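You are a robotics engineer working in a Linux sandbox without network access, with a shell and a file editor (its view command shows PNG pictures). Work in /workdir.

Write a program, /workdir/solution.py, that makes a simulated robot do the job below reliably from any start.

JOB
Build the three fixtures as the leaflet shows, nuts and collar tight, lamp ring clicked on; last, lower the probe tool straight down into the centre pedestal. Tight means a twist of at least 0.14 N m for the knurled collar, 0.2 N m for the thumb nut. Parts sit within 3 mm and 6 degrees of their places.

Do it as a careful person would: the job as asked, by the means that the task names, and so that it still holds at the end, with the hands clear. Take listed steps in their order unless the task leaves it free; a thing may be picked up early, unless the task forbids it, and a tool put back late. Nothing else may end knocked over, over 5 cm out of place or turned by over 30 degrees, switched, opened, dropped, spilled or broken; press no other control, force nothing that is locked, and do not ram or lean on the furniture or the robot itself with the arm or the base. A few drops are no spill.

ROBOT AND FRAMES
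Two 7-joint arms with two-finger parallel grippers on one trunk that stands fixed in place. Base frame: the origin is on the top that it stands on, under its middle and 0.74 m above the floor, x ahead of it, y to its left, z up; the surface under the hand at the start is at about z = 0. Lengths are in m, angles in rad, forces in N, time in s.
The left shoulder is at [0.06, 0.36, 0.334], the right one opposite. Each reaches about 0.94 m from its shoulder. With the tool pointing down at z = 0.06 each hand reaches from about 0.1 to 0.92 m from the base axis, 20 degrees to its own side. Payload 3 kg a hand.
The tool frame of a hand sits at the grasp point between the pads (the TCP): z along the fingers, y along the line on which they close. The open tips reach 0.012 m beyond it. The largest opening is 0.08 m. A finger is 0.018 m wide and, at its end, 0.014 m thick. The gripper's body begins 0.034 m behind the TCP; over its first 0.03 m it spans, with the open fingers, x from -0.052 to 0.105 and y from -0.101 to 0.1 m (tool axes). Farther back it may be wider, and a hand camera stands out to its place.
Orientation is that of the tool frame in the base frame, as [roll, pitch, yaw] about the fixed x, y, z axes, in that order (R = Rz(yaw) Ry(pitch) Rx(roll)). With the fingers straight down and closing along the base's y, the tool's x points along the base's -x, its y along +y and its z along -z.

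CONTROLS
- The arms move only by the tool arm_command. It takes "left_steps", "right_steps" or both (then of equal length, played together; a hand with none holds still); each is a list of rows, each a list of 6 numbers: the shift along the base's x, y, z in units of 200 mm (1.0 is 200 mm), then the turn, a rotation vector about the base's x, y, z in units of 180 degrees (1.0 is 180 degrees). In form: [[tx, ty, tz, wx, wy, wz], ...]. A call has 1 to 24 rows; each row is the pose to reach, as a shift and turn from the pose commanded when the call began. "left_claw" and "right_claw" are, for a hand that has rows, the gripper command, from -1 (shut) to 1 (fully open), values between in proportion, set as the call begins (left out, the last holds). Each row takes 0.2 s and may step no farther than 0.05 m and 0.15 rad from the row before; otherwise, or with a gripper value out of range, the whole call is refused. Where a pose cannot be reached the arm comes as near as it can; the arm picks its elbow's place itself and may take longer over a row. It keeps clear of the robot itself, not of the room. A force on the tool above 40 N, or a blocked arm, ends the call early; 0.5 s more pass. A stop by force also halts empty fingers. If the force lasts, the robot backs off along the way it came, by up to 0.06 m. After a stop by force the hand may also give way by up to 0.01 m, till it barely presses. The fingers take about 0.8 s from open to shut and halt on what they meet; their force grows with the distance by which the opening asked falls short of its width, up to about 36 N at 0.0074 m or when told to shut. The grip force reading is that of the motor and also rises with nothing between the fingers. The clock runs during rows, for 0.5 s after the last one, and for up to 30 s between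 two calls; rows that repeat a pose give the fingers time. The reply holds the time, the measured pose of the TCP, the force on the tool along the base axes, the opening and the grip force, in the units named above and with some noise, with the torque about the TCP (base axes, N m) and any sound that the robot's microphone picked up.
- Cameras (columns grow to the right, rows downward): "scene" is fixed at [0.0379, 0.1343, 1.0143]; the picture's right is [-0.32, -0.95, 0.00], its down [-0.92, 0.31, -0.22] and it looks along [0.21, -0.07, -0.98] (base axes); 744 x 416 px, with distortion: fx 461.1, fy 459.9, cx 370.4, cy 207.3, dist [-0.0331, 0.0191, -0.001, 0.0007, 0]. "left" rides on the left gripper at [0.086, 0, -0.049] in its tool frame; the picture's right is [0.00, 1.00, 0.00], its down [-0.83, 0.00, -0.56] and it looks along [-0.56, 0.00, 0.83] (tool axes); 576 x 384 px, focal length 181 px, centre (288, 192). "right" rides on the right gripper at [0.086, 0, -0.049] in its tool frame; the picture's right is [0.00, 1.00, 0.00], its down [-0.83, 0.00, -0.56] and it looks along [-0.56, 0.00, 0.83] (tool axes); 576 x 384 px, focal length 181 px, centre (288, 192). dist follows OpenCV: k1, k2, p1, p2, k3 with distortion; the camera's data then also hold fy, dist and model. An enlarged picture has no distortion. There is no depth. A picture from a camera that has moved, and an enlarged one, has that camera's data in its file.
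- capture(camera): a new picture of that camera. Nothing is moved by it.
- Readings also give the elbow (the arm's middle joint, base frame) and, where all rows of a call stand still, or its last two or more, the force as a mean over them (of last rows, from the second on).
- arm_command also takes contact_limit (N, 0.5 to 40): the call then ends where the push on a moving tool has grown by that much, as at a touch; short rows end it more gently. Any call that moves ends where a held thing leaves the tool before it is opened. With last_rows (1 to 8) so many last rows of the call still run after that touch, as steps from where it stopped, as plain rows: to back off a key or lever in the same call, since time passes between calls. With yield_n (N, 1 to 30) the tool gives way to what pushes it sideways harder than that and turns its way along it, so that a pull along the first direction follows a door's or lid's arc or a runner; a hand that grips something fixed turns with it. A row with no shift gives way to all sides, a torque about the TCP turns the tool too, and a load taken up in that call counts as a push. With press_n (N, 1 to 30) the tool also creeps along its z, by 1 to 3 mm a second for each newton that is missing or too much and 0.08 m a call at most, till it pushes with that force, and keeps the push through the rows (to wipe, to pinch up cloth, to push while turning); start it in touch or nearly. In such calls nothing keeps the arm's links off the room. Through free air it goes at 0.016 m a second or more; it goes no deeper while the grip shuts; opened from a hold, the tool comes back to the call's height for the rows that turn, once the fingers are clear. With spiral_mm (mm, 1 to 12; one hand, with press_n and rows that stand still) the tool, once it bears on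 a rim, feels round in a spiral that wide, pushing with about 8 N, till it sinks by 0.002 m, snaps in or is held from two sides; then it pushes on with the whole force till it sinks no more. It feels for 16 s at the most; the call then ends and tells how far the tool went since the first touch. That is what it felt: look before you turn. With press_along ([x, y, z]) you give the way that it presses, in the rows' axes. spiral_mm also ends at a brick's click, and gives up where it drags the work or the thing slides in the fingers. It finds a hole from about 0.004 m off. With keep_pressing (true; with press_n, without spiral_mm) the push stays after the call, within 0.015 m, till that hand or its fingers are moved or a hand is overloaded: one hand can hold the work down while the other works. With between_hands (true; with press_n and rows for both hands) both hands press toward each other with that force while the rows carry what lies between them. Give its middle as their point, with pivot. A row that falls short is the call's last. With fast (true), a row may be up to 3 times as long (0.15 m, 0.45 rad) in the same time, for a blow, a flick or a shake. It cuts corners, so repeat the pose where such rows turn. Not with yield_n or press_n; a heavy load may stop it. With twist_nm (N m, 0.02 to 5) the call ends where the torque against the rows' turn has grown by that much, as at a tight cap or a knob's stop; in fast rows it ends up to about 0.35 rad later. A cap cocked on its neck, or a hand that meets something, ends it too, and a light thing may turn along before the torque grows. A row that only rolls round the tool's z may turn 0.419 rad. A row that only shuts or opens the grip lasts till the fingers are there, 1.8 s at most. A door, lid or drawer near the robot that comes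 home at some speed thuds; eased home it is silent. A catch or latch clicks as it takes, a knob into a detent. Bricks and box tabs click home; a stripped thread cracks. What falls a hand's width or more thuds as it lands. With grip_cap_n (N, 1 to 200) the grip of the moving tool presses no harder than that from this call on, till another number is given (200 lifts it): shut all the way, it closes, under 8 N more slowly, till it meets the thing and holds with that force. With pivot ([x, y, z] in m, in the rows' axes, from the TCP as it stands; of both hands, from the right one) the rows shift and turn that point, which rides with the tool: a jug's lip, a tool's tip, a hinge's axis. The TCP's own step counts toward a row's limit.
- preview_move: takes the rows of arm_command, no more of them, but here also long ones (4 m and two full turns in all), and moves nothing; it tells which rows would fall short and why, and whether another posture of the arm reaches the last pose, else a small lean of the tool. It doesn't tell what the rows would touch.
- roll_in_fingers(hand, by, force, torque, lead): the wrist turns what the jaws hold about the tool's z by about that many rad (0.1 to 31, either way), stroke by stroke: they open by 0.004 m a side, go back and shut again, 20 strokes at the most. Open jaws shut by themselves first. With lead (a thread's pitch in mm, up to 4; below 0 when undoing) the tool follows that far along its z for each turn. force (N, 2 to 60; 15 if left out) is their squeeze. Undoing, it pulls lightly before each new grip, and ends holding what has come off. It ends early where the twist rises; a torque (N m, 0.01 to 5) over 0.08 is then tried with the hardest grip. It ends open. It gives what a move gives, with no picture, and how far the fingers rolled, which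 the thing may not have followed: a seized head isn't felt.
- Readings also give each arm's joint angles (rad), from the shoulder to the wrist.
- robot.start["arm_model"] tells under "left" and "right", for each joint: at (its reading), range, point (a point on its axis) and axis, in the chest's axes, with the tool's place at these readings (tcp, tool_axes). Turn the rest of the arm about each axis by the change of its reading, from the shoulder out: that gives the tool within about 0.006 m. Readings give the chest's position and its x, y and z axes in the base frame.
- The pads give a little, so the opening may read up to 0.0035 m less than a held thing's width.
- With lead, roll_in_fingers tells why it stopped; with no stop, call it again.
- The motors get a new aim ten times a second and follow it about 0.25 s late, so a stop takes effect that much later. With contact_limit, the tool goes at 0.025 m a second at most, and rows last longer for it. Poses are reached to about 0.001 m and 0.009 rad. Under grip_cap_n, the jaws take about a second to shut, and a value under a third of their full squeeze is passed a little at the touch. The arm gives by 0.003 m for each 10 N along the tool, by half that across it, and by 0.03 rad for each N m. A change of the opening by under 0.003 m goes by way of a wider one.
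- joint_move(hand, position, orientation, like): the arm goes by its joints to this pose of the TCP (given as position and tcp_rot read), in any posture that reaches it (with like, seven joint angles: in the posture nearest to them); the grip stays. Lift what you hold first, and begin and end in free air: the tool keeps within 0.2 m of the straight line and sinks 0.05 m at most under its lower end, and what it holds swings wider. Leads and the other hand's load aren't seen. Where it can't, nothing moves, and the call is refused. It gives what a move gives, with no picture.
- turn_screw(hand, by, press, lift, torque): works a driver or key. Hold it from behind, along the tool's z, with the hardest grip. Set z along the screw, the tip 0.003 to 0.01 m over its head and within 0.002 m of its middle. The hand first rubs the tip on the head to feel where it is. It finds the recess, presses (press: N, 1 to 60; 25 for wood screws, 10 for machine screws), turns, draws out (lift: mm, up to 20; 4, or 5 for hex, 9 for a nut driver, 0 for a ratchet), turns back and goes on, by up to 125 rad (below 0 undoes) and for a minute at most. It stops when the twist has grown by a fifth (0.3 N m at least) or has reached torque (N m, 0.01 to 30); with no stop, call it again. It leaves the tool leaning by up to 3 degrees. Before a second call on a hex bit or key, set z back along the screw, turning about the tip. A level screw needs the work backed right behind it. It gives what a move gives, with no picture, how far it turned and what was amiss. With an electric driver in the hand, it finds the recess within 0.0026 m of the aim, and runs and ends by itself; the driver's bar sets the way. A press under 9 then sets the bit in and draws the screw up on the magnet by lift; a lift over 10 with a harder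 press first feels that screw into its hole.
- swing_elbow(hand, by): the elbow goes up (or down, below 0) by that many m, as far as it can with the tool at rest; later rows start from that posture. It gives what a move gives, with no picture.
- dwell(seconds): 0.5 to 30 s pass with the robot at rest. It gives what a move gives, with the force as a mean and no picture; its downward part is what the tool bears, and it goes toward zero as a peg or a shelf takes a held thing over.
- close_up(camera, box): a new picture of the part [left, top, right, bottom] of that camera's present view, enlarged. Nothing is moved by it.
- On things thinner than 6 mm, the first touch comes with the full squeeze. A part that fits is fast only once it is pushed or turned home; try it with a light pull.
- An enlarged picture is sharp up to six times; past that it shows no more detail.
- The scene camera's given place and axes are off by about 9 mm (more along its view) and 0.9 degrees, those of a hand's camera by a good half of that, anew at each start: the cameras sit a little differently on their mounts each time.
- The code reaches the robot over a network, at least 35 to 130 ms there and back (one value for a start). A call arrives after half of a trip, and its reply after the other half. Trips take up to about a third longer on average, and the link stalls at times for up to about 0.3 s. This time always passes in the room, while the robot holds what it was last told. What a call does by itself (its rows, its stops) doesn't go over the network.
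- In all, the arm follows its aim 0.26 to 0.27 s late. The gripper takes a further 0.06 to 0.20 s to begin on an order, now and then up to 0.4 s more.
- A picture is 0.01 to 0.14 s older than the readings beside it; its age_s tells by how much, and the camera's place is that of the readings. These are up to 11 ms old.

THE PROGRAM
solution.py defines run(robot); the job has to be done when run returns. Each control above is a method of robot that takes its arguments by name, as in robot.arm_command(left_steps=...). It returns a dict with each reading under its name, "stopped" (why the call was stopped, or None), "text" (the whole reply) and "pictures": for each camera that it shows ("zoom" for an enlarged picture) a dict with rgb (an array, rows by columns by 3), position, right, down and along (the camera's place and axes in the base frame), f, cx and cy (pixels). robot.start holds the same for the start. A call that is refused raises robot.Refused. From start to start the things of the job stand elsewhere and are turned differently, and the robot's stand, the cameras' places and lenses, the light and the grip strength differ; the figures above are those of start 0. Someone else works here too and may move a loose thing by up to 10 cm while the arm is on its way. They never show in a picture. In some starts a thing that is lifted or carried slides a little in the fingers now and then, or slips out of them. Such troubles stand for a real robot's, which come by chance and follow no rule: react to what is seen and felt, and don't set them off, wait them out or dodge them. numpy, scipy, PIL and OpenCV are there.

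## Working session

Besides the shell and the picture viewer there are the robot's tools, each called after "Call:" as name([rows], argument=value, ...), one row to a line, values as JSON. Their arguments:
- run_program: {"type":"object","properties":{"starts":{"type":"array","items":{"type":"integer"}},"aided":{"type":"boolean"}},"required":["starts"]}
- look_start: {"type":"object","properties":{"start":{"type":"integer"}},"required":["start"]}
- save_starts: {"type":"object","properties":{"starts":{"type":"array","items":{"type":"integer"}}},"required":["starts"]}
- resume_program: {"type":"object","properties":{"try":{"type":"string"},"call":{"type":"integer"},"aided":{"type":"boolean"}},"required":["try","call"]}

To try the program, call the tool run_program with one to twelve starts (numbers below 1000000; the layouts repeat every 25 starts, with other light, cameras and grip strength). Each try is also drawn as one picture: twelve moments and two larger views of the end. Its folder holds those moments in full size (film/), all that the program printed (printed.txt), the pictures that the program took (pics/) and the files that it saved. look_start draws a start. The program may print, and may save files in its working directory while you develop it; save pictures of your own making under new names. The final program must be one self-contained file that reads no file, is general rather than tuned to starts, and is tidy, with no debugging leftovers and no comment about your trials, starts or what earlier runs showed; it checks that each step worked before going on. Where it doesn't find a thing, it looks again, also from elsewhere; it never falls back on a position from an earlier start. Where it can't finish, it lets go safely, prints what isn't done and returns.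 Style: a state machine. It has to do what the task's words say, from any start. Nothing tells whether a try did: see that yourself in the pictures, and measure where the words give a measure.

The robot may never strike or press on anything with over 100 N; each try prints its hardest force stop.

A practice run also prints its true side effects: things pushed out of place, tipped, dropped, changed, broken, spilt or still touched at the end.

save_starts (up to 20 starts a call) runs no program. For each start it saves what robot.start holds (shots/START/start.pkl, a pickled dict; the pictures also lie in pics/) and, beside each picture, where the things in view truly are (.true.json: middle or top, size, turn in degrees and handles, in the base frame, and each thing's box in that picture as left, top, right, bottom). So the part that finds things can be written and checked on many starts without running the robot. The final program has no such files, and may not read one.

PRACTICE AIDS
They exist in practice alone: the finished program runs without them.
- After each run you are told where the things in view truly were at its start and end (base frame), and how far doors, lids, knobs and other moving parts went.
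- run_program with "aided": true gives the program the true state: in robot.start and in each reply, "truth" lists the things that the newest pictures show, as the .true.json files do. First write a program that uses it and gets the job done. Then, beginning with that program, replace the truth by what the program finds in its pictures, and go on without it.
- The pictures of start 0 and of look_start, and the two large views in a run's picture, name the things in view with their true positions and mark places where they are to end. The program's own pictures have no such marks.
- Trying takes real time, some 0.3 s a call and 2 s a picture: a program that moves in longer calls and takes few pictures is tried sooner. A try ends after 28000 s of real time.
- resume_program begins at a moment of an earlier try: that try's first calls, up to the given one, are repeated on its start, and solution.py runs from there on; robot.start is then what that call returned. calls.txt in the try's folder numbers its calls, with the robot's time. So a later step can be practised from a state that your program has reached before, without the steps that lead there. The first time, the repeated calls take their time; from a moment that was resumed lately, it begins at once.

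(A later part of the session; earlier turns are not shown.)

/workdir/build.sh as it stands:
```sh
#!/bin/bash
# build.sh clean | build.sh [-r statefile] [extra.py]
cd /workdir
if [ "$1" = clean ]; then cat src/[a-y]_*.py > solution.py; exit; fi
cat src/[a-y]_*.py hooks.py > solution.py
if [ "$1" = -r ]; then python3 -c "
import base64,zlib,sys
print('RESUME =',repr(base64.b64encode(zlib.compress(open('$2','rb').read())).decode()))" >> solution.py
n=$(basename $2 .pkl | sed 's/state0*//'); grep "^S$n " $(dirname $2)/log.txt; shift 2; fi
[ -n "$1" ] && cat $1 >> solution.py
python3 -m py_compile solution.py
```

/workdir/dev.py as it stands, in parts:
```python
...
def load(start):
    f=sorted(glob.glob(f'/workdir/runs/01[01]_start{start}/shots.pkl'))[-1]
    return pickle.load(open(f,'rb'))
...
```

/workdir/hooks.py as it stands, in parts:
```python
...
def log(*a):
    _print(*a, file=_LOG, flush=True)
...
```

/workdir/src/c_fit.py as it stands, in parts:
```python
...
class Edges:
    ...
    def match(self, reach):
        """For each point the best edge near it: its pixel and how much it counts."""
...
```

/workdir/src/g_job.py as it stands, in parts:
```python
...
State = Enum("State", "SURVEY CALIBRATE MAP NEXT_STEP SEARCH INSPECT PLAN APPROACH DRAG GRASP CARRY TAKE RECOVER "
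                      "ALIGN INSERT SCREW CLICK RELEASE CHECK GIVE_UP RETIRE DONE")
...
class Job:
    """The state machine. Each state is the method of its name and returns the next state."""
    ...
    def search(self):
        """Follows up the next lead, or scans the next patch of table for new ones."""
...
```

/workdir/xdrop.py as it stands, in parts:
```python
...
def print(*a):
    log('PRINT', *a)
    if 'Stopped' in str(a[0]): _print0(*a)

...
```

```bash
cd /workdir && ./ls1 runs/029_start* runs/031_start* runs/032_start*; grep -n "DRAG" runs/0{29,31,32}_start*/log.txt | grep APPROACH | cut -c1-220
```

```text
== runs/029_start0
S30 360s nest base: seatL refused seatL
S42 401s first thumb nut: seatL [slipped out of fingers] search×1 fetchL [fingers did not close ] fetchL [fingers did not close ] fetchL 40N! [fingers did not close ] fetchL seatL [fingers did not close ] seatL [fingers did not close ] seatL [fingers did not close ] seatL [fingers did not close ] seatL [fingers did not close ] seatL [fingers did not close ] GIVEUP(S74)
== runs/029_start1
S14 312s pedestal block: fetchR [fingers met something ] fetchR [fingers met something ] fetchR seatR spiral
S34 412s nest base: dragR seatL
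S48 476s first thumb nut: seatL [is not firmly in its p] insp seatL [slipped out of fingers] search×1 seatL [slipped out of fingers] search×1 seatL [slipped out of fingers] search×1 seatL 40N! [slipped out of fingers] search×1 seatL [slipped out of fingers] search×1 seatL [slipped out of fingers] search×1 seatL [slipped out of fingers] search×1 seatL 40N! [way was blocked] [slipped out of fingers] GIVEUP(S108)
== runs/029_start2
S30 374s nest base: dragR seatL
S72 816s chrome barrel: seatL spiral
S82 845s steel plate: insp GIVEUP(S85)
== runs/029_start5
S30 373s nest base: seatL refused seatL
S42 413s first thumb nut: seatL 40N! [is not firmly in its p] insp seatL [slipped out of fingers] search×1 seatL [slipped out of fingers] search×1 seatL 40N! [slipped out of fingers] search×1 seatL [slipped out of fingers] search×1 seatL [slipped out of fingers] search×1 seatL [slipped out of fingers] search×1 seatL [slipped out of fingers] search×1 seatL 40N! [way was blocked] [slipped out of fingers] GIVEUP(S102)
== runs/029_start6
S14 300s pedestal block: fetchR seatR spiral
S30 366s nest base: dragR [is not where was left] search×1 fetchR seatL refused seatR
S91 860s steel plate: insp seatR refused fetchR [is not where was] search×1 insp dragL [is not where was left] search×1 insp seatR
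S124 1027s blue ring: dragL [needs another grip] dragL [needs another grip] dragL [needs another grip] dragL [needs another grip] dragL [needs another grip] dragL [needs another grip] dragL [needs another grip] dragL [needs another grip] dragL [needs another grip] dragL [needs another grip] GIVEUP(S145)
== runs/029_start7
S30 385s nest base: dragR [is not where was left] search×1 dragR [needs another grip] dragR [needs another grip] dragR [needs another grip] dragR [needs another grip] dragR [needs another grip] dragR [needs another grip] dragR [needs another grip] dragR [needs another grip] dragR [needs another grip] GIVEUP(S54)
== runs/031_start0
S30 417s nest base: seatL [slipped out of fingers] search×2 insp refused passR spiral [is not where was left] insp passR [slipped out of fingers] search×2 insp passR [way was blocked] passR
S80 949s first thumb nut: seatL [is not firmly in its p] insp seatL
S98 1494s second thumb nut: fetchR [slipped out of fingers] search×2 insp fetchR seatL
S123 1895s chrome barrel: seatL spiral
S133 1948s steel plate: insp passL spiral spiral [is not where was left] insp passL seatL [slipped out of fingers] search×2 insp fetchL seatL spiral
S187 2511s blue ring: dragL search×2 insp fetchR seatL
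S267 3067s reader housing: fetchL refused [way was blocked] fetchL refused fetchL refused [way was blocked] dragR refused dragR refused dragR refused dragL refused dragR refused dragL refused refused refused refused refused refused refused 40N! refused 40N! refused 40N! refused search×33 GIVEUP(S332)
== runs/031_start1
S4 272s rotary base: seatL spiral
S30 434s nest base: dragR [is not where was] search×2 insp refused passL [is not where was left] insp passL seatL spiral
S90 1384s chrome barrel: seatL spiral
S100 1422s steel plate: insp seatR spiral
S121 1588s blue ring: seatR refused seatR refused seatR refused seatR refused seatR refused fetchR seatL spiral
S167 1825s pedestal barrel: seatL spiral
S199 2182s reader housing: fetchL seatR 40N!
S215 2298s key tool: seatR spiral
S225 2408s stylus tool: seatR spiral
S235 2492s probe tool: seatR [is not firmly in its p] insp seatR spiral [is not firmly in its p] insp seatR spiral [is not firmly in its p] insp seatR spiral
== runs/031_start2
S4 286s rotary base: seatR [is not where was] refused search×3 insp refused dragL search×2 insp refused fetchR seatL refused seatR
S50 703s nest base: dragR search×2 insp passL [is not where was left] insp passL [is not where was left] insp passL [is not where was left] insp passL seatL seatL
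S131 1973s chrome barrel: seatL spiral
S141 2040s steel plate: insp dragR search×2 insp search×1 insp dragL 40N! [could not be slid] search×2 insp seatL
S233 3032s lamp ring: seatR refused seatR refused seatR refused seatR refused seatR refused seatR refused seatR refused seatR refused seatR refused seatR refused seatR refused fetchL seatL
S298 3257s stylus tool: seatR spiral
S308 3293s probe tool: seatR [is not firmly in its p] insp
== runs/031_start5
S30 409s nest base: seatL [is not where was] search×2 insp refused passL [is not where was left] insp passL [is not where was left] insp seatL
S91 1325s chrome barrel: seatL spiral
S101 1375s steel plate: insp [is not where was] search×2 insp dragL search×2 insp passL seatL spiral [is not where was left] insp passL seatL [slipped out of fingers] search×2 insp dragL search×2 insp GIVEUP(S152)
== runs/031_start6
S14 336s pedestal block: fetchR seatR spiral
S30 446s nest base: dragR search×2 insp passR spiral [is not where was left] insp passR spiral [is not where was left] insp passR [is not where was left] insp passR spiral [is not where was left] insp passR
S103 1372s second thumb nut: fetchR seatL [is not firmly in its p] insp seatL
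S137 2071s steel plate: insp passR seatL spiral spiral [is not where was left] insp passL seatL 40N!
S183 2489s blue ring: dragL search×2 insp fetchR 40N! seatL spiral
S205 2773s spring contact: seatL spiral
S215 2829s green cell: fetchL seatL spiral
S252 3106s lamp ring: fetchL seatL spiral [did not go in] spiral [did not go in] spiral
S273 3265s reader housing: fetchL seatR spiral [did not go in] spiral [did not go in] spiral [did not go in] spiral [did not go in] spiral [did not go in] spiral [did not go in] spiral [did not go in] spiral [did not go in] spiral [did not go in] spiral [did not go in] 40N! spiral [did not go in] spiral [did not go in] GIVEUP(S308)
== runs/031_start7
S4 291s rotary base: seatR [is not where was] search×2 insp seatR
S35 578s nest base: dragR search×2 insp dragR search×2 insp passR [fingers met something ] insp passL [is not where was left] insp passL seatL
S89 1313s second thumb nut: fetchR [slipped out of fingers] search×2 insp passR [slipped out of fingers] search×13 insp 40N! refused refused search×21 GIVEUP(S140)
== runs/032_start3
S30 272s nest base: seatL refused fetchL seatL
S59 654s second thumb nut: fetchR seatL [is not where was] search×2 insp seatL
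S81 949s chrome barrel: seatL spiral
S152 1429s knurled collar: seatR refused seatR refused seatR
S210 1851s stylus tool: seatR spiral
== runs/032_start4
S14 184s pedestal block: seatL refused fetchR seatR
S76 811s chrome barrel: seatL spiral
S86 892s steel plate: insp seatR spiral
S107 1079s blue ring: seatR refused seatR refused seatR refused seatR refused fetchL seatL
S172 1521s lamp ring: seatR refused refused seatR refused seatR refused seatR refused seatR refused fetchL seatL
S225 1754s stylus tool: seatR spiral
runs/029_start1/log.txt:164:S36 #116 APPROACH nest base real 426 right grip (-0.0 0.2 25.9 y94.2 t35.0) w-8 goal (192.4 -204.9 0.1 y-54.5 t0.0) DRAG
runs/029_start2/log.txt:138:S32 #98 APPROACH nest base real 384 right grip (-0.4 1.3 25.8 y108.9 t40.0) w-8 goal (197.5 -227.5 -0.0 y-69.1 t0.0) DRAG
runs/029_start6/log.txt:139:S32 #99 APPROACH nest base real 382 right grip (-0.0 0.2 25.9 y96.4 t35.0) w-8 goal (207.3 -249.0 -0.1 y-70.2 t0.0) DRAG
runs/029_start6/log.txt:392:S100 #280 APPROACH steel plate real 932 left grip (-0.7 7.4 18.1 y-112.8 t30.7) w-8 goal (303.4 214.5 0.3 y91.5 t7.1) DRAG
runs/029_start6/log.txt:489:S126 #350 APPROACH blue ring real 1028 left grip (9.0 -2.1 21.8 y-34.9 t50.0) w-8 goal (193.3 267.1 -0.1 y0.0 t0.0) DRAG
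runs/029_start6/log.txt:496:S128 #354 APPROACH blue ring real 1034 left grip (9.0 -2.1 21.8 y-35.1 t50.0) w-8 goal (193.1 266.6 -0.1 y0.0 t0.0) DRAG
runs/029_start6/log.txt:503:S130 #358 APPROACH blue ring real 1039 left grip (9.0 -2.1 21.8 y-35.1 t50.0) w-8 goal (192.8 266.8 -0.1 y0.0 t0.0) DRAG
runs/029_start6/log.txt:510:S132 #362 APPROACH blue ring real 1044 left grip (9.0 -2.1 21.8 y-35.1 t50.0) w-8 goal (192.7 266.8 -0.1 y0.0 t0.0) DRAG
runs/029_start6/log.txt:517:S134 #366 APPROACH blue ring real 1049 left grip (9.0 -2.1 21.8 y-35.1 t50.0) w-8 goal (192.7 266.8 -0.1 y0.0 t0.1) DRAG
runs/029_start6/log.txt:524:S136 #370 APPROACH blue ring real 1054 left grip (9.0 -2.1 21.8 y-35.1 t50.0) w-8 goal (192.8 266.8 -0.1 y0.0 t0.1) DRAG
runs/029_start6/log.txt:531:S138 #374 APPROACH blue ring real 1059 left grip (9.0 -2.1 21.8 y-35.1 t50.0) w-8 goal (192.8 266.8 -0.1 y0.0 t0.1) DRAG
runs/029_start6/log.txt:538:S140 #378 APPROACH blue ring real 1064 left grip (9.0 -2.1 21.8 y-35.1 t50.0) w-8 goal (192.8 266.8 -0.1 y0.0 t0.1) DRAG
runs/029_start6/log.txt:545:S142 #382 APPROACH blue ring real 1069 left grip (9.0 -2.1 21.8 y-35.1 t50.0) w-8 goal (192.7 266.8 -0.1 y0.0 t0.1) DRAG
runs/029_start6/log.txt:552:S144 #386 APPROACH blue ring real 1075 left grip (9.0 -2.1 21.8 y-35.1 t50.0) w-8 goal (192.8 266.8 -0.1 y0.0 t0.1) DRAG
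runs/029_start7/log.txt:138:S32 #98 APPROACH nest base real 401 right grip (-0.4 3.6 25.4 y96.1 t50.0) w-8 goal (203.2 -275.9 0.0 y-83.8 t0.0) DRAG
runs/029_start7/log.txt:162:S37 #118 APPROACH nest base real 459 right grip (-0.2 7.3 25.8 y98.1 t40.0) w-8 goal (204.1 -251.5 -0.0 y-77.8 t0.0) DRAG
runs/029_start7/log.txt:170:S39 #122 APPROACH nest base real 483 right grip (-0.2 7.3 25.8 y98.1 t40.0) w-8 goal (203.9 -251.7 -0.2 y-77.9 t0.1) DRAG
runs/029_start7/log.txt:178:S41 #126 APPROACH nest base real 503 right grip (-0.2 7.3 25.8 y98.0 t40.0) w-8 goal (203.9 -251.7 -0.4 y-77.9 t0.2) DRAG
runs/029_start7/log.txt:186:S43 #130 APPROACH nest base real 522 right grip (-0.3 7.3 25.8 y98.0 t40.0) w-8 goal (203.9 -251.7 -0.4 y-77.9 t0.3) DRAG
runs/029_start7/log.txt:194:S45 #134 APPROACH nest base real 541 right grip (-0.3 7.3 25.8 y98.0 t40.1) w-8 goal (203.9 -251.7 -0.5 y-77.9 t0.4) DRAG
runs/029_start7/log.txt:202:S47 #138 APPROACH nest base real 560 right grip (-0.3 7.3 25.8 y98.0 t40.1) w-8 goal (203.9 -251.7 -0.5 y-77.9 t0.4) DRAG
runs/029_start7/log.txt:210:S49 #142 APPROACH nest base real 588 right grip (-0.3 7.3 25.8 y97.9 t40.1) w-8 goal (203.9 -251.7 -0.5 y-77.9 t0.5) DRAG
runs/029_start7/log.txt:218:S51 #146 APPROACH nest base real 606 right grip (-0.3 7.3 25.8 y97.9 t40.1) w-8 goal (203.9 -251.7 -0.5 y-77.9 t0.5) DRAG
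runs/029_start7/log.txt:226:S53 #150 APPROACH nest base real 627 right grip (-0.3 7.3 25.8 y97.9 t40.1) w-8 goal (203.9 -251.7 -0.5 y-77.9 t0.5) DRAG
runs/031_start0/log.txt:881:S189 #650 APPROACH blue ring real 2536 left grip (2.5 -2.6 21.4 y-46.9 t50.0) w-8 goal (223.5 310.3 -0.1 y0.0 t0.0) DRAG
runs/031_start0/log.txt:1205:S287 #859 APPROACH reader housing real 3156 right grip (-1.1 -16.3 26.7 y88.2 t15.2) w-8 goal (332.5 -307.7 -0.2 y-85.4 t0.2) DRAG
runs/031_start0/log.txt:1209:S289 #860 APPROACH reader housing real 3193 right grip (-1.1 -15.2 27.0 y88.2 t20.2) w-8 goal (298.0 -374.5 -0.2 y-85.4 t0.2) DRAG
runs/031_start0/log.txt:1213:S291 #861 APPROACH reader housing real 3235 right grip (10.8 -15.0 27.3 y85.5 t25.2) w-8 goal (290.5 -362.8 -0.2 y-85.4 t0.2) DRAG
runs/031_start0/log.txt:1217:S293 #862 APPROACH reader housing real 3281 left grip (-0.9 3.2 27.0 y-73.9 t19.8) w-8 goal (270.1 -329.5 -0.2 y-85.4 t0.2) DRAG
runs/031_start0/log.txt:1220:S295 #862 APPROACH reader housing real 3327 right grip (10.7 -17.2 26.7 y85.5 t15.2) w-8 goal (345.0 -425.4 -0.2 y-85.4 t0.2) DRAG
runs/031_start0/log.txt:1224:S297 #863 APPROACH reader housing real 3380 left grip (1.1 4.3 26.6 y-103.9 t14.8) w-8 goal (253.6 -378.3 -0.2 y-85.4 t0.2) DRAG
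runs/031_start1/log.txt:139:S32 #99 APPROACH nest base real 436 right grip (0.1 -1.0 25.8 y94.2 t30.0) w-8 goal (192.8 -205.0 0.1 y-54.5 t0.0) DRAG
runs/031_start2/log.txt:87:S12 #66 APPROACH rotary base real 446 left grip (0.0 0.2 24.9 y93.7 t35.0) w-8 goal (198.1 195.1 -0.3 y-143.7 t0.1) DRAG
runs/031_start2/log.txt:242:S52 #170 APPROACH nest base real 706 right grip (-0.4 1.3 25.8 y108.6 t40.0) w-8 goal (208.5 -236.7 -0.0 y-69.0 t0.0) DRAG
runs/031_start2/log.txt:695:S144 #508 APPROACH steel plate real 2168 right grip (-6.3 2.7 17.7 y-56.5 t23.7) w-8 goal (289.0 156.9 1.7 y88.9 t6.1) DRAG
runs/031_start2/log.txt:752:S152 #557 APPROACH steel plate real 2372 left grip (2.8 -3.4 -12.3 y-51.3 t165.0) w-8 goal (253.0 160.2 4.3 y74.7 t180.0) DRAG
runs/031_start5/log.txt:487:S107 #352 APPROACH steel plate real 1468 left grip (3.5 2.4 17.2 y-99.1 t24.3) w-8 goal (290.3 163.1 5.9 y123.4 t13.7) DRAG
runs/031_start5/log.txt:689:S146 #514 APPROACH steel plate real 1858 left grip (-12.0 -16.5 -12.2 y-90.9 t165.2) w-8 goal (241.6 25.2 15.8 y93.9 t179.8) DRAG
runs/031_start6/log.txt:141:S32 #101 APPROACH nest base real 451 right grip (-0.0 0.2 25.9 y96.4 t35.0) w-8 goal (207.4 -249.2 -0.1 y-70.3 t0.0) DRAG
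runs/031_start6/log.txt:922:S185 #684 APPROACH blue ring real 2519 left grip (2.9 -8.2 21.4 y-37.4 t50.0) w-8 goal (193.3 266.2 -0.1 y-0.0 t0.0) DRAG
runs/031_start7/log.txt:173:S37 #125 APPROACH nest base real 590 right grip (-6.5 4.2 25.4 y98.8 t50.0) w-8 goal (202.9 -275.8 -0.0 y-83.9 t0.0) DRAG
runs/031_start7/log.txt:203:S43 #146 APPROACH nest base real 680 right grip (0.6 -2.2 -13.1 y106.0 t135.7) w-8 goal (198.2 -266.7 12.3 y-141.5 t179.3) DRAG
```

```bash
cd /workdir && cat t4.py; ls shots; python3 - <<'E'
import json,glob
for s in sorted(glob.glob('shots/*'),key=lambda x:int(x.split('/')[1])):
    f=glob.glob(s+'/**/*scene*.true.json',recursive=True)
    if not f: print(s,'none'); continue
    d=json.load(open(f[0]))
    print(s, type(d), (list(d)[:3] if isinstance(d,dict) else d[0]))
    break
E
```

```text
from dev import *
import time,sys
class FakeRobot:
    def __init__(s,st): s.start=pickle.load(open(f'shots/{st}/start.pkl','rb'))
_old=open('t4old.py').read() if os.path.exists('t4old.py') else ''
def job_of(st):
    job=Job(FakeRobot(st)); sc=job.scene
    ks={k.name:k for k in [BASE_PLATE,LEAFLET,PARTS_RACK,TOOL_RACK,STAND]+[s.part for s in STEPS]}
    for n,(p,R) in pickle.load(open(f'cache/map{st}.pkl','rb')).items(): sc[ks[n]]=Pose(p,R)
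    if STAND not in sc.things: sc[STAND]=Pose.level((0.33,0.213,0),-90*DEG)
    return job
if __name__=='__main__':
  cv2.setNumThreads(1)
  for st in map(int,sys.argv[1:]):
    job=job_of(st); sc=job.scene; out=[]; t0=time.time()
    for job.done,step in enumerate(STEPS):
        s=step.part.name[:6]; t1=time.time()
        for k in range(4):
            pose=sc[step.part]; r=job.plan(); p=job.chosen
            if r is not State.APPROACH: s+=' %s(%.0f,%.0f)'%(r.name,*pose.p[:2]*1000); break
            if p.purpose is Purpose.SEAT:
                g=[room(x*p.grip.pose,p.grip.width+CLEARANCE,sc.obstacles(step.part))*1000 for x in(pose,p.goal)]
                s+=' %s'%(p.arm.hand[0].upper())+(' gap%.0f/%.0f'%tuple(g) if min(g)<5 else ''); break
            s+=' %s-%s%.0f'%(p.purpose.name.lower(),p.arm.hand[0],p.grip.pose.tilt/DEG)+(str(((p.goal.p-pose.p)[:2]*1000).round()) if p.purpose is Purpose.DRAG else ''); sc[step.part]=p.goal
        sc[step.part]=Pose.level((sc[step.host]*step.seat).p,-90*DEG); (len(s)>9 or time.time()-t1>4) and out.append(s+' %.0fs'%(time.time()-t1))
    print(st,'; '.join(out),'%.0fs'%(time.time()-t0),flush=True)
0
1
10
11
2
3
4
5
6
7
8
9
shots/0 <class 'dict'> ['time_s', 'things']
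```

```bash
cd /workdir && cat > x.py <<'E'
STOP = lambda job, state: state is State.ALIGN or state is State.GIVE_UP
E
./build.sh -r runs/035_start7/state343.pkl x.py
```

```text
S343 #1292 PLAN lamp ring real 3111 
```

```bash
cd /workdir && cat > x.py <<'E'
STOP = lambda job, state: state is State.ALIGN or state is State.GIVE_UP
_map = Job.map
def map_(self):
    r = _map(self); self.done = 13; return r
Job.map = map_
E
./build.sh x.py
```

```text
(no output)
```

Call:
run_program(starts=[7])

```text
start 7: the program ran to its end; ended at 223 s after 127 calls; force stops 0; side effects: fx lamp is still touched; picture: runs/036_start7/film.png
truly, at the start (base frame, m): rotary base middle [0.267, 0.237, 0.009], turned -90.0 degrees; steel plate middle [0.347, 0.206, 0.011], turned -91.0 degrees; chrome barrel middle [0.405, 0.288, 0.022], turned -90.0 degrees; blue ring middle [0.144, 0.238, 0.005], turned -102.0 degrees; brass core middle [0.405, 0.246, 0.02], turned -90.0 degrees; trial key tool middle [0.405, -0.325, 0.056], turned -90.0 degrees; pedestal block middle [0.293, -0.416, 0.02], turned -111.0 degrees; green cell middle [0.311, 0.366, 0.013], turned -97.0 degrees; spring contact middle [0.405, 0.204, 0.024], turned -90.0 degrees; pedestal barrel middle [0.405, 0.162, 0.035], turned -90.0 degrees; trial probe tool middle [0.405, -0.269, 0.047], turned -90.0 degrees; nest base middle [0.185, -0.333, 0.006], turned -84.0 degrees; reader housing middle [0.319, -0.294, 0.007], turned -96.0 degrees; trial stylus tool middle [0.405, -0.381, 0.047], turned -90.0 degrees; knurled collar middle [0.322, 0.32, 0.007], turned -55.0 degrees; lamp ring middle [0.179, 0.384, 0.005], turned -117.0 degrees
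truly, at the end (base frame, m): rotary base middle [0.267, 0.237, 0.009], turned -90.0 degrees; steel plate middle [0.347, 0.206, 0.011], turned -91.0 degrees; chrome barrel middle [0.405, 0.288, 0.022], turned -90.0 degrees; blue ring middle [0.144, 0.238, 0.005], turned -102.0 degrees; brass core middle [0.405, 0.246, 0.02], turned -90.0 degrees; green cell middle [0.311, 0.366, 0.013], turned -97.0 degrees; spring contact middle [0.405, 0.204, 0.024], turned -90.0 degrees; pedestal barrel middle [0.403, 0.174, 0.035], turned -91.0 degrees; reader housing middle [0.319, -0.294, 0.007], turned -96.0 degrees; knurled collar middle [0.322, 0.32, 0.007], turned -55.0 degrees; lamp ring middle [0.405, 0.164, 0.087], turned -133.0 degrees; thumb nut middle [0.482, 0.35, 0.009], turned -95.0 degrees; thumb nut middle [0.464, -0.382, 0.009], turned -69.0 degrees; leaflet middle [0.582, 0.083, 0.133], turned -80.0 degrees; notebook middle [0.655, 0.43, 0.007], turned -82.0 degrees
```

```bash
cd /workdir && W=250 ./lq runs/036_start7 "^S[5-9] " 50
```

```text
S6 #40 APPROACH lamp ring left w-8 goal (217.1 392.0 0.0 y-0.0 t0.0) DRAG
S7 #47 DRAG lamp ring 
  *#49 t106 l4  {cl: 3} -> (188.1 385.1 24.4 y11.2 t50.0) o0.2 F[1.3, -0.5, 0.4] TOUCH
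  *#50 t110 l12  {press_n: 5, press_along: [0, 0, -1], cl: 14} -> (226.3 392.1 18.3 y11.2 t50.0) o0.2 F[0.1, 0.2, -0.6] 
S8 #51 SEARCH lamp ring 
  *leads [179 385   5] t0
S9 #57 SEARCH lamp ring 
S10 #57 INSPECT lamp ring 
  FIT4 refine lamp ring sup 0.54 n216 d=[-0.07 -0.48  0.09] (179.4 384.9 9.7 y-10.8 t179.9)
S12 #60 APPROACH lamp ring left w-8 goal (206.1 355.2 0.2 y-0.0 t0.1) DRAG
S13 #64 DRAG lamp ring 
  *#66 t129 l4  {cl: 3} -> (188.2 387.2 24.1 y41.4 t50.0) o0.0 F[-0.7, 0.2, 1.2] TOUCH
  *#67 t132 l13  {press_n: 5, press_along: [0, 0, -1], cl: 14} -> (214.3 358.0 22.9 y41.4 t50.0) o0.0 F[-0.4, 0.6, 0.8] 
S14 #68 SEARCH lamp ring 
  FIT7 refine lamp ring sup 0.09 n640 d=[ 4.04 -2.41 -0.  ] (183.9 382.8 0.3 y-0.0 t0.1)
  *leads [195 366   9] t90
S15 #74 SEARCH lamp ring 
S16 #74 INSPECT lamp ring 
S18 #77 APPROACH lamp ring left w-8 goal (239.8 364.0 8.9 y-131.3 t90.8) DRAG
S19 #81 DRAG lamp ring 
  *#83 t153 l4  {cl: 3} -> (198.9 367.5 36.7 y32.8 t50.0) o0.0 F[0.5, 0.6, 2.1] TOUCH
  *#84 t157 l12  {press_n: 5, press_along: [0, 0, -1], cl: 14} -> (239.3 368.8 33.4 y32.8 t50.0) o0.0 F[0.6, 0.1, -0.2] 
S20 #85 SEARCH lamp ring 
  FIT12 refine lamp ring sup 0.26 n596 d=[ 3.55 -1.17 -0.01] (203.2 361.6 8.9 y-127.7 t90.6)
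  *leads [214 359   8] t165
S21 #91 SEARCH lamp ring 
S22 #91 INSPECT lamp ring 
S24 #94 APPROACH lamp ring left w23 goal (420.0 -26.3 126.2 y60.0 t74.6) PASS
```

```bash
cd /workdir && sed -n '/^S6 /,/^S8 /p;/^S13 /,/^S14 /p;/^S19 /,/^S20 /p' runs/036_start7/log.txt | cut -c1-330; ls runs/036_start7; grep -n "^50\b\|^49\b\|^ *50\b" runs/036_start7/calls.txt | cut -c1-400
```

```text
S6 #40 APPROACH lamp ring real 100 left grip (9.5 0.7 21.8 y11.0 t50.0) w-8 goal (217.1 392.0 0.0 y-0.0 t0.0) DRAG
   #41 t97 r0 joint_move  -> (502.6 -317.4 198.5 y49.6 t11.1) o80.0 F[0.3, -0.1, 0.3] T[0.03, -0.04, 0.0] q[-0.6,-0.1,0.7,2.5,-0.2,0.8,-0.6] 
   #42 t99 r0 joint_move  -> (359.9 -640.1 279.9 y-20.1 t0.1) o80.0 F[0.9, -0.1, -0.3] T[-0.02, 0.01, 0.03] q[-0.7,-0.3,-0.0,2.6,-0.0,0.9,-0.4] 
   #43 t100 r2   -> (360.0 -640.1 279.9 y-20.0 t0.0) o80.0 F[-0.4, -0.3, 0.2] T[0.03, 0.03, 0.03] q[-0.7,-0.3,-0.0,2.6,-0.0,0.9,-0.4] 
   #44 t101 l0 joint_move  -> (221.3 390.7 50.7 y11.2 t49.9) o80.0 F[0.4, -0.3, 1.6] T[0.0, 0.0, 0.0] q[-0.2,0.2,0.0,2.8,0.0,1.0,0.0] 
   #45 preview ok
   #46 t104 l4  {'left_claw': -1.0} -> (221.4 391.5 50.4 y11.2 t50.0) o0.2 F[0.8, -0.3, -0.6] T[0.0, 0.01, 0.05] q[-0.2,0.2,0.0,2.8,-0.0,1.0,0.0] 
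  FIT1 refine lamp ring sup 1.00 n148 d=[0.46 0.13 0.08] (178.4 384.2 0.1 y-0.0 t0.0)
S7 #47 DRAG lamp ring real 115 
   #48 t105 l5   -> (187.5 384.4 26.4 y11.2 t50.0) o0.2 F[-0.9, -1.1, 0.1] T[0.0, 0.01, 0.02] q[-0.2,0.3,0.0,2.9,0.0,0.8,0.0] 
  *#49 t106 l4  {'contact_limit': 3} -> (188.1 385.1 24.4 y11.2 t50.0) o0.2 F[1.3, -0.5, 0.4] T[0.02, -0.02, 0.02] q[-0.2,0.3,0.0,2.9,-0.0,0.8,0.0] stop row 3: TOUCH
  *#50 t110 l12  {'press_n': 5, 'press_along': [0, 0, -1], 'contact_limit': 14} -> (226.3 392.1 18.3 y11.2 t50.0) o0.2 F[0.1, 0.2, -0.6] T[-0.01, 0.01, 0.01] q[-0.2,0.4,0.0,2.8,0.0,0.9,0.0] 
   #51 t112 l6   -> (259.5 399.4 54.4 y11.2 t50.0) o0.2 F[-0.3, 0.0, -0.1] T[0.03, 0.03, 0.01] q[-0.2,0.3,0.0,2.7,-0.0,1.0,0.0] 
S8 #51 SEARCH lamp ring real 120 
S13 #64 DRAG lamp ring real 134 
   #65 t128 l5   -> (188.2 387.2 26.3 y41.4 t50.0) o0.0 F[-0.8, 0.2, 0.1] T[-0.01, -0.01, -0.01] q[-0.4,0.3,-0.1,2.9,0.3,0.8,-0.0] 
  *#66 t129 l4  {'contact_limit': 3} -> (188.2 387.2 24.1 y41.4 t50.0) o0.0 F[-0.7, 0.2, 1.2] T[0.01, 0.03, 0.01] q[-0.4,0.3,-0.1,2.9,0.3,0.8,-0.0] stop row 3: TOUCH
  *#67 t132 l13  {'press_n': 5, 'press_along': [0, 0, -1], 'contact_limit': 14} -> (214.3 358.0 22.9 y41.4 t50.0) o0.0 F[-0.4, 0.6, 0.8] T[0.02, 0.0, -0.03] q[-0.3,0.3,0.0,2.9,0.4,0.8,-0.0] 
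   #68 t134 l6   -> (238.3 380.6 60.5 y41.4 t50.0) o0.0 F[0.2, 0.0, -0.7] T[0.01, -0.04, 0.01] q[-0.3,0.2,-0.0,2.8,0.3,1.0,0.1] 
S14 #68 SEARCH lamp ring real 140 
S19 #81 DRAG lamp ring real 156 
   #82 t152 l5   -> (199.1 367.7 36.7 y32.8 t50.0) o0.0 F[-0.2, 0.2, 2.8] T[0.01, 0.03, 0.0] q[-0.2,0.2,-0.1,2.9,0.3,0.9,-0.0] 
  *#83 t153 l4  {'contact_limit': 3} -> (198.9 367.5 36.7 y32.8 t50.0) o0.0 F[0.5, 0.6, 2.1] T[0.0, 0.0, 0.0] q[-0.2,0.2,-0.1,2.9,0.3,0.9,-0.0] stop row 2: TOUCH
  *#84 t157 l12  {'press_n': 5, 'press_along': [0, 0, -1], 'contact_limit': 14} -> (239.3 368.8 33.4 y32.8 t50.0) o0.0 F[0.6, 0.1, -0.2] T[0.04, -0.05, 0.0] q[-0.2,0.3,-0.0,2.8,0.3,0.9,0.0] 
   #85 t158 l6   -> (269.2 387.1 70.1 y32.8 t50.0) o0.0 F[-0.1, 0.2, 0.9] T[-0.02, -0.02, 0.01] q[-0.2,0.2,-0.1,2.7,0.3,1.1,0.1] 
S20 #85 SEARCH lamp ring real 161 
calls.txt
film
film.png
fit001.jpg
fit001.pkl
fit002.jpg
fit002.pkl
fit003.jpg
fit003.pkl
fit004.jpg
fit004.pkl
fit005.jpg
fit005.pkl
fit006.jpg
fit006.pkl
fit007.jpg
fit007.pkl
fit008.jpg
fit008.pkl
fit009.jpg
fit009.pkl
fit010.jpg
fit010.pkl
fit011.jpg
fit011.pkl
fit012.jpg
fit012.pkl
fit013.jpg
fit013.pkl
fit014.jpg
fit014.pkl
fit015.jpg
fit015.pkl
fit016.jpg
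fit016.pkl
fit017.jpg
fit017.pkl
log.txt
pics
printed.txt
solution.py
state003.pkl
state004.pkl
state005.pkl
state007.pkl
state008.pkl
state009.pkl
state010.pkl
state011.pkl
state013.pkl
state014.pkl
state015.pkl
state016.pkl
state017.pkl
state019.pkl
state020.pkl
state021.pkl
state022.pkl
state023.pkl
state025.pkl
state026.pkl
state027.pkl
state028.pkl
49:49 106.5 s arm_command
50:50 109.7 s arm_command
```

```bash
cd /workdir && python3 - <<'E'
import re,glob,numpy as np
for d in sorted(glob.glob('runs/0[23][0-9]_start*')):
    try: L=open(d+'/log.txt').read().split('\n')
    except: continue
    for i,l in enumerate(L):
        m=re.match(r'S(\d+) #\d+ DRAG (.*?) real',l)
        if not m: continue
        # pose before
        pre=[x for x in L[max(0,i-12):i] if 'FIT' in x and m[2] in x]
        ap=[x for x in L[max(0,i-25):i] if 'APPROACH' in x][-1:]
        def best(ls):
            r=[(float(re.search(r'sup ([\d.]+)',x)[1]),re.findall(r'\(([^)]*)\)',x)[-1]) for x in ls]
            return max(r) if r else None
        mv=[x for x in L[i:i+12] if 'press_n' in x]; tc=[x for x in L[i:i+12] if "'contact_limit': 3" in x]
        j=next((k for k in range(i+1,len(L)) if re.match(r'S\d+ #\d+ (APPROACH|GIVE_UP)',L[k])),len(L))
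        k0=max([k for k in range(i,j) if re.match(r'S\d+ #\d+ (INSPECT|SEARCH|CHECK)',L[k])] or [i])
        post=[x for x in L[k0:j] if 'FIT' in x and m[2] in x]
        f=lambda x: re.search(r'-> \(([^)]*)\).*F(\[[^]]*\])',x[0]).groups() if x else ''
        print(d[5:],m[1],m[2][:6],best(pre),'|',f(tc)[0] if tc else '', '->',f(mv),'|',best(post))
E
python3 - <<'E'
import json,glob,numpy as np
for s in range(12):
    T={}
    for f in glob.glob(f'/workdir/shots/{s}/**/*.true.json',recursive=True):
        for t in json.load(open(f))['things']:
            p=t.get('middle') or t.get('top'); T[t['name']+str(p[1]>0)]=p
    o=[]
    for n,p in T.items():
        r=np.hypot(p[0]-0.06,abs(p[1])-0.36)
        if r<0.185: o.append('%s(%d,%d) r%d'%(n[:9],p[0]*1000,p[1]*1000,r*1000))
    print(s,o)
E
```

```text
029_start1 37 nest b (0.96, '199.3 -244.4 -0.1 y-54.6 t0.1') | 200.6 -243.3 23.6 y39.6 t35.1 -> ('193.1 -204.4 23.6 y39.7 t35.1', '[0.8, -1.6, 7.5]') | (0.97, '192.7 -207.9 -0.1 y-54.6 t0.2')
029_start2 33 nest b (1.0, '177.4 -261.9 -0.1 y-69.0 t0.1') | 178.3 -260.6 23.8 y39.8 t40.0 -> ('198.2 -226.2 23.5 y39.7 t40.0', '[0.2, -1.6, 6.9]') | (0.98, '192.1 -234.0 -0.2 y-69.3 t0.2')
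029_start6 33 nest b (0.99, '204.4 -289.6 -0.2 y-70.4 t0.1') | 205.2 -290.0 23.8 y25.7 t35.0 -> ('208.5 -249.0 23.8 y25.7 t35.0', '[0.1, -1.7, 4.7]') | (0.47, '206.5 -252.3 -0.2 y-70.6 t0.1')
029_start6 101 steel  (0.89, '312.2 253.4 0.3 y91.5 t7.1') | 306.7 253.4 22.1 y-22.8 t35.1 -> ('297.8 214.6 21.8 y-22.8 t35.2', '[-0.6, 2.3, 4.2]') | (0.92, '295.8 237.1 0.3 y139.7 t5.1')
029_start7 33 nest b (0.99, '185.1 -333.0 -0.2 y-83.9 t0.1') | 189.3 -332.2 23.3 y12.2 t50.1 -> ('207.7 -275.7 23.1 y12.3 t49.9', '[0.2, -0.8, 5.2]') | (0.16, '201.5 -279.6 -0.2 y-89.0 t0.1')
031_start0 190 blue r (0.97, '185.8 321.7 0.0 y0.0 t0.0') | 189.2 318.5 23.6 y-46.9 t49.9 -> ('225.8 307.8 22.6 y-46.9 t49.9', '[0.7, 0.2, -0.8]') | (0.93, '200.0 318.5 -0.2 y0.0 t0.0')
031_start0 298 reader (0.99, '327.5 -347.3 -0.2 y-85.5 t0.2') | 332.4 -348.8 26.8 y170.7 t15.1 -> ('258.6 -379.3 26.8 y170.8 t15.2', '[1.2, 2.1, 5.3]') | None
031_start2 13 rotary (0.93, '172.6 225.9 -0.4 y-143.8 t0.1') | 172.9 226.1 27.7 y-50.0 t34.9 -> ('198.3 195.2 27.6 y-50.0 t34.9', '[-1.6, 0.6, 5.8]') | (0.84, '187.3 208.8 -0.5 y-145.8 t1.3')
031_start2 53 nest b (0.99, '177.5 -261.6 -0.2 y-69.0 t0.1') | 178.4 -261.5 23.5 y39.7 t40.2 -> ('210.2 -236.7 23.6 y39.7 t40.2', '[-1.4, -1.0, 4.9]') | (0.97, '198.5 -244.6 11.6 y133.3 t178.8')
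031_start2 145 steel  (0.93, '325.5 174.2 1.6 y89.2 t6.0') | 322.8 165.6 20.6 y33.7 t20.0 -> ('286.7 149.0 19.6 y33.7 t19.9', '[1.6, 0.1, 7.1]') | (0.94, '293.0 159.8 -0.6 y-91.9 t0.0')
031_start2 153 steel  (0.99, '293.5 159.6 4.2 y-126.3 t179.9') | 291.0 162.3 19.4 y-41.2 t15.3 -> ('285.3 161.9 19.2 y-41.2 t15.2', '[-0.1, -1.1, 0.7]') | (0.88, '291.3 158.8 -0.7 y-91.8 t0.1')
031_start5 108 steel  (0.96, '326.0 180.5 5.9 y123.6 t13.7') | 321.9 178.1 28.8 y26.0 t14.8 -> ('284.9 160.7 21.0 y25.9 t14.8', '[-0.7, 0.9, -1.2]') | (0.89, '312.8 171.5 10.2 y179.5 t170.2')
031_start5 147 steel  (0.98, '259.3 61.5 15.7 y88.9 t179.8') | 242.7 49.5 31.2 y1.0 t15.0 -> ('224.8 13.5 22.8 y1.0 t15.0', '[-0.5, 0.1, 0.5]') | (0.83, '299.0 -40.2 17.2 y68.0 t173.1')
031_start6 33 nest b (0.99, '204.5 -289.7 -0.3 y-70.4 t0.1') | 206.1 -290.0 23.6 y26.0 t35.0 -> ('208.9 -249.4 23.7 y26.0 t35.0', '[0.8, -2.5, 8.4]') | (0.99, '207.0 -257.0 11.4 y171.1 t179.6')
031_start6 186 blue r (0.94, '160.2 289.9 -0.0 y-0.0 t0.0') | 162.9 281.8 23.5 y-37.4 t50.0 -> ('195.7 258.5 21.7 y-37.4 t50.0', '[-0.3, 0.4, 0.6]') | (0.89, '168.0 282.1 0.0 y-1.0 t12.1')
031_start7 38 nest b (0.98, '184.7 -332.9 -0.2 y-83.9 t0.1') | 188.4 -326.0 23.1 y14.8 t50.1 -> ('206.4 -269.5 23.1 y14.9 t50.1', '[0.1, -1.0, 5.8]') | (0.94, '192.5 -306.4 11.7 y-83.8 t179.6')
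031_start7 44 nest b (1.0, '192.4 -306.2 12.1 y33.2 t179.3') | 195.3 -306.2 23.5 y-7.8 t45.0 -> ('201.3 -267.0 23.5 y-7.8 t45.0', '[0.5, -1.4, 4.3]') | (0.97, '197.0 -273.6 12.0 y-135.6 t179.6')
033_start8 75 nest b (0.66, '309.7 -174.5 22.0 y-83.2 t167.9') | 308.3 -173.6 29.1 y36.8 t35.1 -> ('271.6 -199.9 27.2 y36.8 t34.8', '[0.0, -0.8, -0.1]') | (0.65, '308.6 -171.4 19.2 y124.0 t174.2')
033_start8 81 nest b (0.55, '310.2 -174.8 21.8 y-83.6 t167.7') | 306.6 -175.6 28.5 y37.2 t25.0 -> ('288.1 -169.9 26.9 y37.3 t24.8', '[-0.2, 0.2, -0.6]') | (0.6, '309.7 -171.7 20.2 y-82.2 t170.5')
033_start8 87 nest b (0.78, '310.7 -175.2 20.3 y-81.7 t170.5') | 309.3 -175.0 27.6 y67.4 t34.9 -> ('290.2 -175.9 27.3 y67.5 t34.9', '[-0.6, -0.6, -0.9]') | (0.57, '310.4 -172.3 21.4 y-88.9 t166.2')
033_start8 98 nest b (0.75, '310.4 -169.8 21.3 y-88.8 t166.1') | 308.7 -165.4 28.6 y96.8 t50.1 -> ('194.6 -253.6 18.8 y96.9 t50.2', '[0.2, -0.7, -0.9]') | (0.92, '212.4 -103.0 -0.4 y-84.7 t0.4')
033_start8 104 nest b (0.93, '212.3 -103.3 -0.2 y-84.5 t0.0') | 210.0 -106.4 23.5 y59.5 t15.0 -> ('204.9 -74.9 22.9 y59.4 t15.0', '[-0.3, -1.0, 1.2]') | (0.92, '211.0 -85.3 -0.4 y-83.3 t0.2')
033_start8 110 nest b (0.91, '211.0 -85.3 -0.6 y-83.4 t0.3') | 212.9 -81.4 22.5 y61.3 t15.0 -> ('205.2 -42.8 22.6 y61.5 t14.8', '[0.8, -0.4, 4.5]') | (0.95, '203.9 -49.4 -0.2 y-83.1 t0.0')
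033_start8 175 chrome (0.65, '341.8 -50.3 28.4 y3.0 t104.9') | 345.8 -64.2 41.1 y51.6 t14.8 -> ('389.6 -58.3 37.1 y51.8 t15.1', '[0.1, 1.0, -0.6]') | None
033_start8 241 spring (0.97, '463.8 32.4 5.5 y-34.8 t90.0') | 456.5 17.5 25.0 y13.8 t14.8 -> ('434.5 49.4 21.5 y13.8 t14.8', '[0.1, 0.1, -0.3]') | (0.9, '457.0 46.9 5.4 y-35.0 t89.6')
033_start8 247 spring (0.9, '457.0 46.9 5.4 y-35.0 t89.6') | 450.8 32.8 25.0 y-10.7 t14.9 -> ('441.9 -7.5 24.5 y-10.8 t14.9', '[1.0, 0.1, 3.1]') | (0.94, '448.7 26.7 5.3 y-34.4 t90.1')
033_start8 253 spring (0.94, '448.7 26.7 5.3 y-34.4 t90.1') | 441.8 9.1 25.1 y-12.8 t14.8 -> ('434.7 -30.8 23.9 y-12.8 t14.7', '[1.5, -1.1, 3.2]') | (0.9, '444.1 6.6 5.3 y-33.7 t89.2')
033_start9 32 rotary (0.81, '307.8 87.8 29.5 y-100.2 t167.0') | 309.1 84.7 45.1 y-47.9 t15.1 -> ('343.1 106.0 38.8 y-48.0 t15.1', '[0.2, -1.2, 1.8]') | (0.85, '322.1 94.6 11.9 y-105.5 t0.3')
033_start9 134 nest b (0.95, '136.5 -231.4 0.1 y-91.1 t0.1') | 138.0 -229.1 23.8 y59.4 t39.8 -> ('157.1 -195.9 23.6 y59.5 t40.0', '[-2.0, -1.0, 5.1]') | (0.98, '154.9 -199.8 0.8 y-91.3 t1.0')
033_start9 150 nest b (0.96, '218.1 -187.7 0.1 y-93.9 t0.1') | 216.4 -188.8 23.3 y17.3 t24.9 -> ('204.3 -150.6 23.3 y17.3 t24.8', '[1.2, -0.5, 4.3]') | (0.91, '207.2 -155.7 -0.3 y-94.0 t0.2')
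035_start10 91 second (1.0, '461.3 -210.8 5.8 y-146.3 t54.2') | 456.8 -201.4 39.7 y81.2 t14.9 -> ('493.7 -188.2 31.8 y81.2 t14.9', '[-0.4, -0.5, 0.4]') | (0.97, '466.1 -208.8 5.1 y177.0 t54.9')
035_start10 254 pedest (0.87, '322.5 -33.0 28.6 y136.7 t98.1') | 341.1 -13.2 47.2 y50.9 t15.2 -> ('365.9 17.4 43.0 y50.9 t15.2', '[-1.0, -2.2, 6.9]') | (0.74, '377.9 29.0 20.0 y-52.7 t90.4')
035_start10 260 pedest (0.86, '377.9 28.9 20.0 y-52.0 t90.5') | 350.3 11.0 42.9 y-19.4 t15.0 -> ('408.7 25.4 33.0 y-19.4 t15.1', '[0.4, -1.2, -0.1]') | (0.86, '356.5 -0.5 25.7 y126.0 t106.6')
035_start10 340 reader (0.99, '338.1 -323.3 -0.3 y-67.6 t0.1') | 315.1 -323.6 28.6 y8.1 t15.1 -> ('305.2 -285.2 28.3 y7.9 t14.8', '[0.0, -2.1, 6.3]') | (0.94, '328.2 -286.0 -0.4 y-67.7 t0.9')
035_start10 346 reader (0.98, '328.0 -286.3 -0.3 y-67.9 t0.1') | 317.0 -285.4 27.6 y-14.6 t14.9 -> ('306.9 -323.1 26.8 y-14.6 t14.9', '[0.0, 1.0, 4.4]') | (0.96, '317.7 -324.4 14.1 y111.4 t180.0')
035_start10 423 probe  (0.95, '434.6 -241.7 9.7 y-142.2 t90.6') | 399.6 -199.5 34.2 y24.7 t15.0 -> ('411.4 -199.8 34.2 y24.7 t15.0', '[0.0, -0.5, 0.0]') | (0.8, '442.4 -240.7 10.2 y-139.3 t90.3')
035_start10 429 probe  (0.92, '442.2 -241.0 10.2 y-139.6 t90.2') | 414.8 -196.0 34.1 y24.5 t15.0 -> ('425.5 -192.6 34.4 y24.5 t14.9', '[-0.6, -0.6, 0.3]') | (0.82, '451.8 -236.1 10.1 y-139.8 t90.0')
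035_start10 435 probe  (0.85, '451.6 -236.1 10.1 y-141.3 t90.0') | 419.6 -189.6 34.1 y-156.4 t15.0 -> ('445.8 -190.2 34.2 y-156.4 t14.9', '[1.2, 0.3, 0.4]') | (0.79, '472.0 -234.2 9.5 y35.9 t89.7')
035_start10 441 probe  (0.79, '472.0 -234.2 9.5 y35.9 t89.7') | 438.0 -185.2 34.2 y113.5 t14.8 -> ('473.6 -175.2 34.3 y113.4 t14.7', '[1.7, 0.2, 0.5]') | (0.75, '500.5 -226.0 9.6 y29.3 t90.3')
035_start10 447 probe  (0.75, '500.5 -226.0 9.6 y29.3 t90.3') | 475.0 -189.5 34.0 y81.6 t15.0 -> ('507.4 -180.7 32.5 y81.7 t14.9', '[0.4, -0.4, 0.7]') | None
035_start7 49 nest b (1.0, '185.0 -333.1 -0.0 y-83.9 t0.1') | 188.1 -326.7 23.1 y15.1 t49.9 -> ('205.9 -268.5 23.2 y15.3 t50.0', '[0.5, -1.6, 4.5]') | (0.92, '193.0 -305.9 12.7 y-100.6 t180.0')
035_start7 55 nest b (0.99, '192.8 -305.9 0.1 y-80.2 t0.1') | 196.1 -306.0 23.7 y-7.9 t44.9 -> ('201.5 -266.4 23.4 y-7.8 t44.9', '[-0.5, -0.7, 3.7]') | (0.94, '196.1 -274.8 12.6 y148.2 t179.9')
035_start7 162 steel  (0.99, '338.2 227.1 7.6 y5.4 t20.6') | 324.6 226.8 31.9 y3.3 t25.0 -> ('264.9 233.0 21.4 y3.3 t24.9', '[0.1, 1.1, -0.2]') | (0.87, '324.2 224.2 7.1 y1.9 t19.6')
035_start7 180 steel  (1.0, '323.9 224.2 7.0 y1.6 t19.8') | 323.1 234.8 28.9 y-86.5 t15.0 -> ('334.5 272.5 20.1 y-86.5 t15.0', '[0.1, 0.3, 0.1]') | (0.82, '322.8 226.1 7.3 y0.4 t20.1')
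035_start7 190 steel  (0.96, '322.9 226.2 7.4 y-0.0 t20.2') | 305.8 234.1 23.3 y-27.7 t14.9 -> ('306.3 242.5 23.9 y-27.8 t14.7', '[1.3, -0.8, 1.8]') | None
035_start7 345 lamp r (1.0, '178.6 384.3 0.1 y0.0 t0.0') | 188.5 391.0 24.1 y13.6 t49.9 -> ('226.4 398.2 19.3 y13.6 t49.9', '[0.3, 0.6, 0.3]') | (1.0, '182.5 385.2 0.2 y0.0 t0.1')
036_start7 7 lamp r (1.0, '178.4 384.2 0.1 y-0.0 t0.0') | 188.1 385.1 24.4 y11.2 t50.0 -> ('226.3 392.1 18.3 y11.2 t50.0', '[0.1, 0.2, -0.6]') | (1.0, '179.4 385.0 0.2 y-0.0 t0.1')
036_start7 13 lamp r (1.0, '179.8 385.2 0.3 y-0.0 t0.1') | 188.2 387.2 24.1 y41.4 t50.0 -> ('214.3 358.0 22.9 y41.4 t50.0', '[-0.4, 0.6, 0.8]') | (1.0, '199.9 363.1 11.0 y-131.2 t90.0')
036_start7 19 lamp r (1.0, '199.9 363.1 11.0 y-131.2 t90.0') | 198.9 367.5 36.7 y32.8 t50.0 -> ('239.3 368.8 33.4 y32.8 t50.0', '[0.6, 0.1, -0.2]') | (1.0, '211.0 359.8 3.3 y179.8 t14.4')Traceback (most recent call last):
  File "<stdin>", line 6, in <module>
TypeError: 'NoneType' object is not subscriptable
```

```bash
cd /workdir && python3 - <<'E'
import json,glob,numpy as np
R={}
for s in range(12):
    T={}
    for f in glob.glob(f'/workdir/shots/{s}/**/*.true.json',recursive=True):
        for t in json.load(open(f))['things']:
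            p=t.get('middle_m') or t.get('middle') or t.get('top')
            if p is None:
                p=[v for k,v in t.items() if 'middle' in k or 'top' in k]
                if not p: continue
                p=p[0]
            T[t['name']+('L' if p[1]>0 else 'R')]=p
    for n,p in T.items():
        R.setdefault(n,[]).append('%d,%d:%d'%(p[0]*1000,p[1]*1000,np.hypot(p[0]-0.06,abs(p[1])-0.36)*1000))
for n,v in R.items(): print(n,' '.join(v))
E
```

```text
rotary baseL 0,17:348 0,17:348 0,17:348 0,17:348 0,17:348 0,17:348 0,17:348 0,17:348 0,17:348 0,17:348 0,17:348
steel plateL 11,16:347 0,5:360 0,9:356 0,9:356 0,5:360 0,18:347 0,9:356 0,23:342 11,16:347 0,19:346 0,8:357 0,5:360
chrome barrelL 4,40:324 4,40:324 4,40:324 4,40:324 4,40:324 4,40:324 4,40:324 4,40:324 4,40:324 4,40:324 4,40:324 4,40:324
blue ringL 0,9:356 0,9:356 0,9:356 0,9:356 0,9:356 0,9:356 0,9:356 0,9:356 0,9:356 0,9:356 0,9:356 0,9:356
brass coreL 4,35:329 4,35:329 4,35:329 4,35:329 4,35:329 4,35:329 4,35:329 4,35:329 4,35:329 4,35:329 4,35:329 4,35:329
trial key toolL 26,87:275 26,87:275 26,87:275 26,87:275 26,87:275 26,87:275 26,87:275 26,87:275 26,87:275 26,87:275 26,87:275 26,87:275
pedestal blockL 0,40:325 0,40:325 0,40:325 0,40:325 0,40:325 0,40:325 0,40:325 0,40:325 0,40:325 0,40:325 0,40:325
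green cellL 0,25:340 0,25:340 0,25:340 0,25:340 0,25:340 0,25:340 0,25:340 0,25:340 0,25:340 0,25:340 0,25:340 0,25:340
spring contactL 4,44:320 4,44:320 4,44:320 4,44:320 4,44:320 4,44:320 4,44:320 4,44:320 4,44:320 4,44:320 4,44:320 4,44:320
pedestal barrelL 4,66:299 4,66:299 4,66:299 4,66:299 4,66:299 4,66:299 4,66:299 4,66:299 4,66:299 4,66:299 4,66:299 4,66:299
trial probe toolL 15,79:284 15,79:284 15,79:284 15,79:284 15,79:284 15,79:284 15,79:284 15,79:284 15,79:284 15,79:284 15,79:284 15,79:284
nest baseL 0,13:352 0,13:352 0,13:352 0,13:352 0,13:352 0,13:352 0,13:352 0,13:352 0,13:352 0,13:352 0,13:352
reader housingL 0,15:350 0,15:350 0,15:350 0,15:350 0,15:350 0,15:350 0,15:350 0,15:350 0,15:350 0,15:350 0,15:350
trial stylus toolL 12,81:283 12,81:283 12,81:283 12,81:283 12,81:283 12,81:283 12,81:283 12,81:283 12,81:283 12,81:283 12,81:283 12,81:283
knurled collarL 0,13:352 0,13:352 0,13:352 0,13:352 0,13:352 0,13:352 0,13:352 0,13:352 0,13:352 0,13:352 0,13:352 0,13:352
lamp ringL 0,10:355 0,10:355 0,10:355 0,10:355 0,10:355 0,10:355 0,10:355 0,10:355 0,10:355 0,10:355 0,10:355
thumb nutL 0,17:348 0,17:348 0,17:348
leafletL 0,265:112
```

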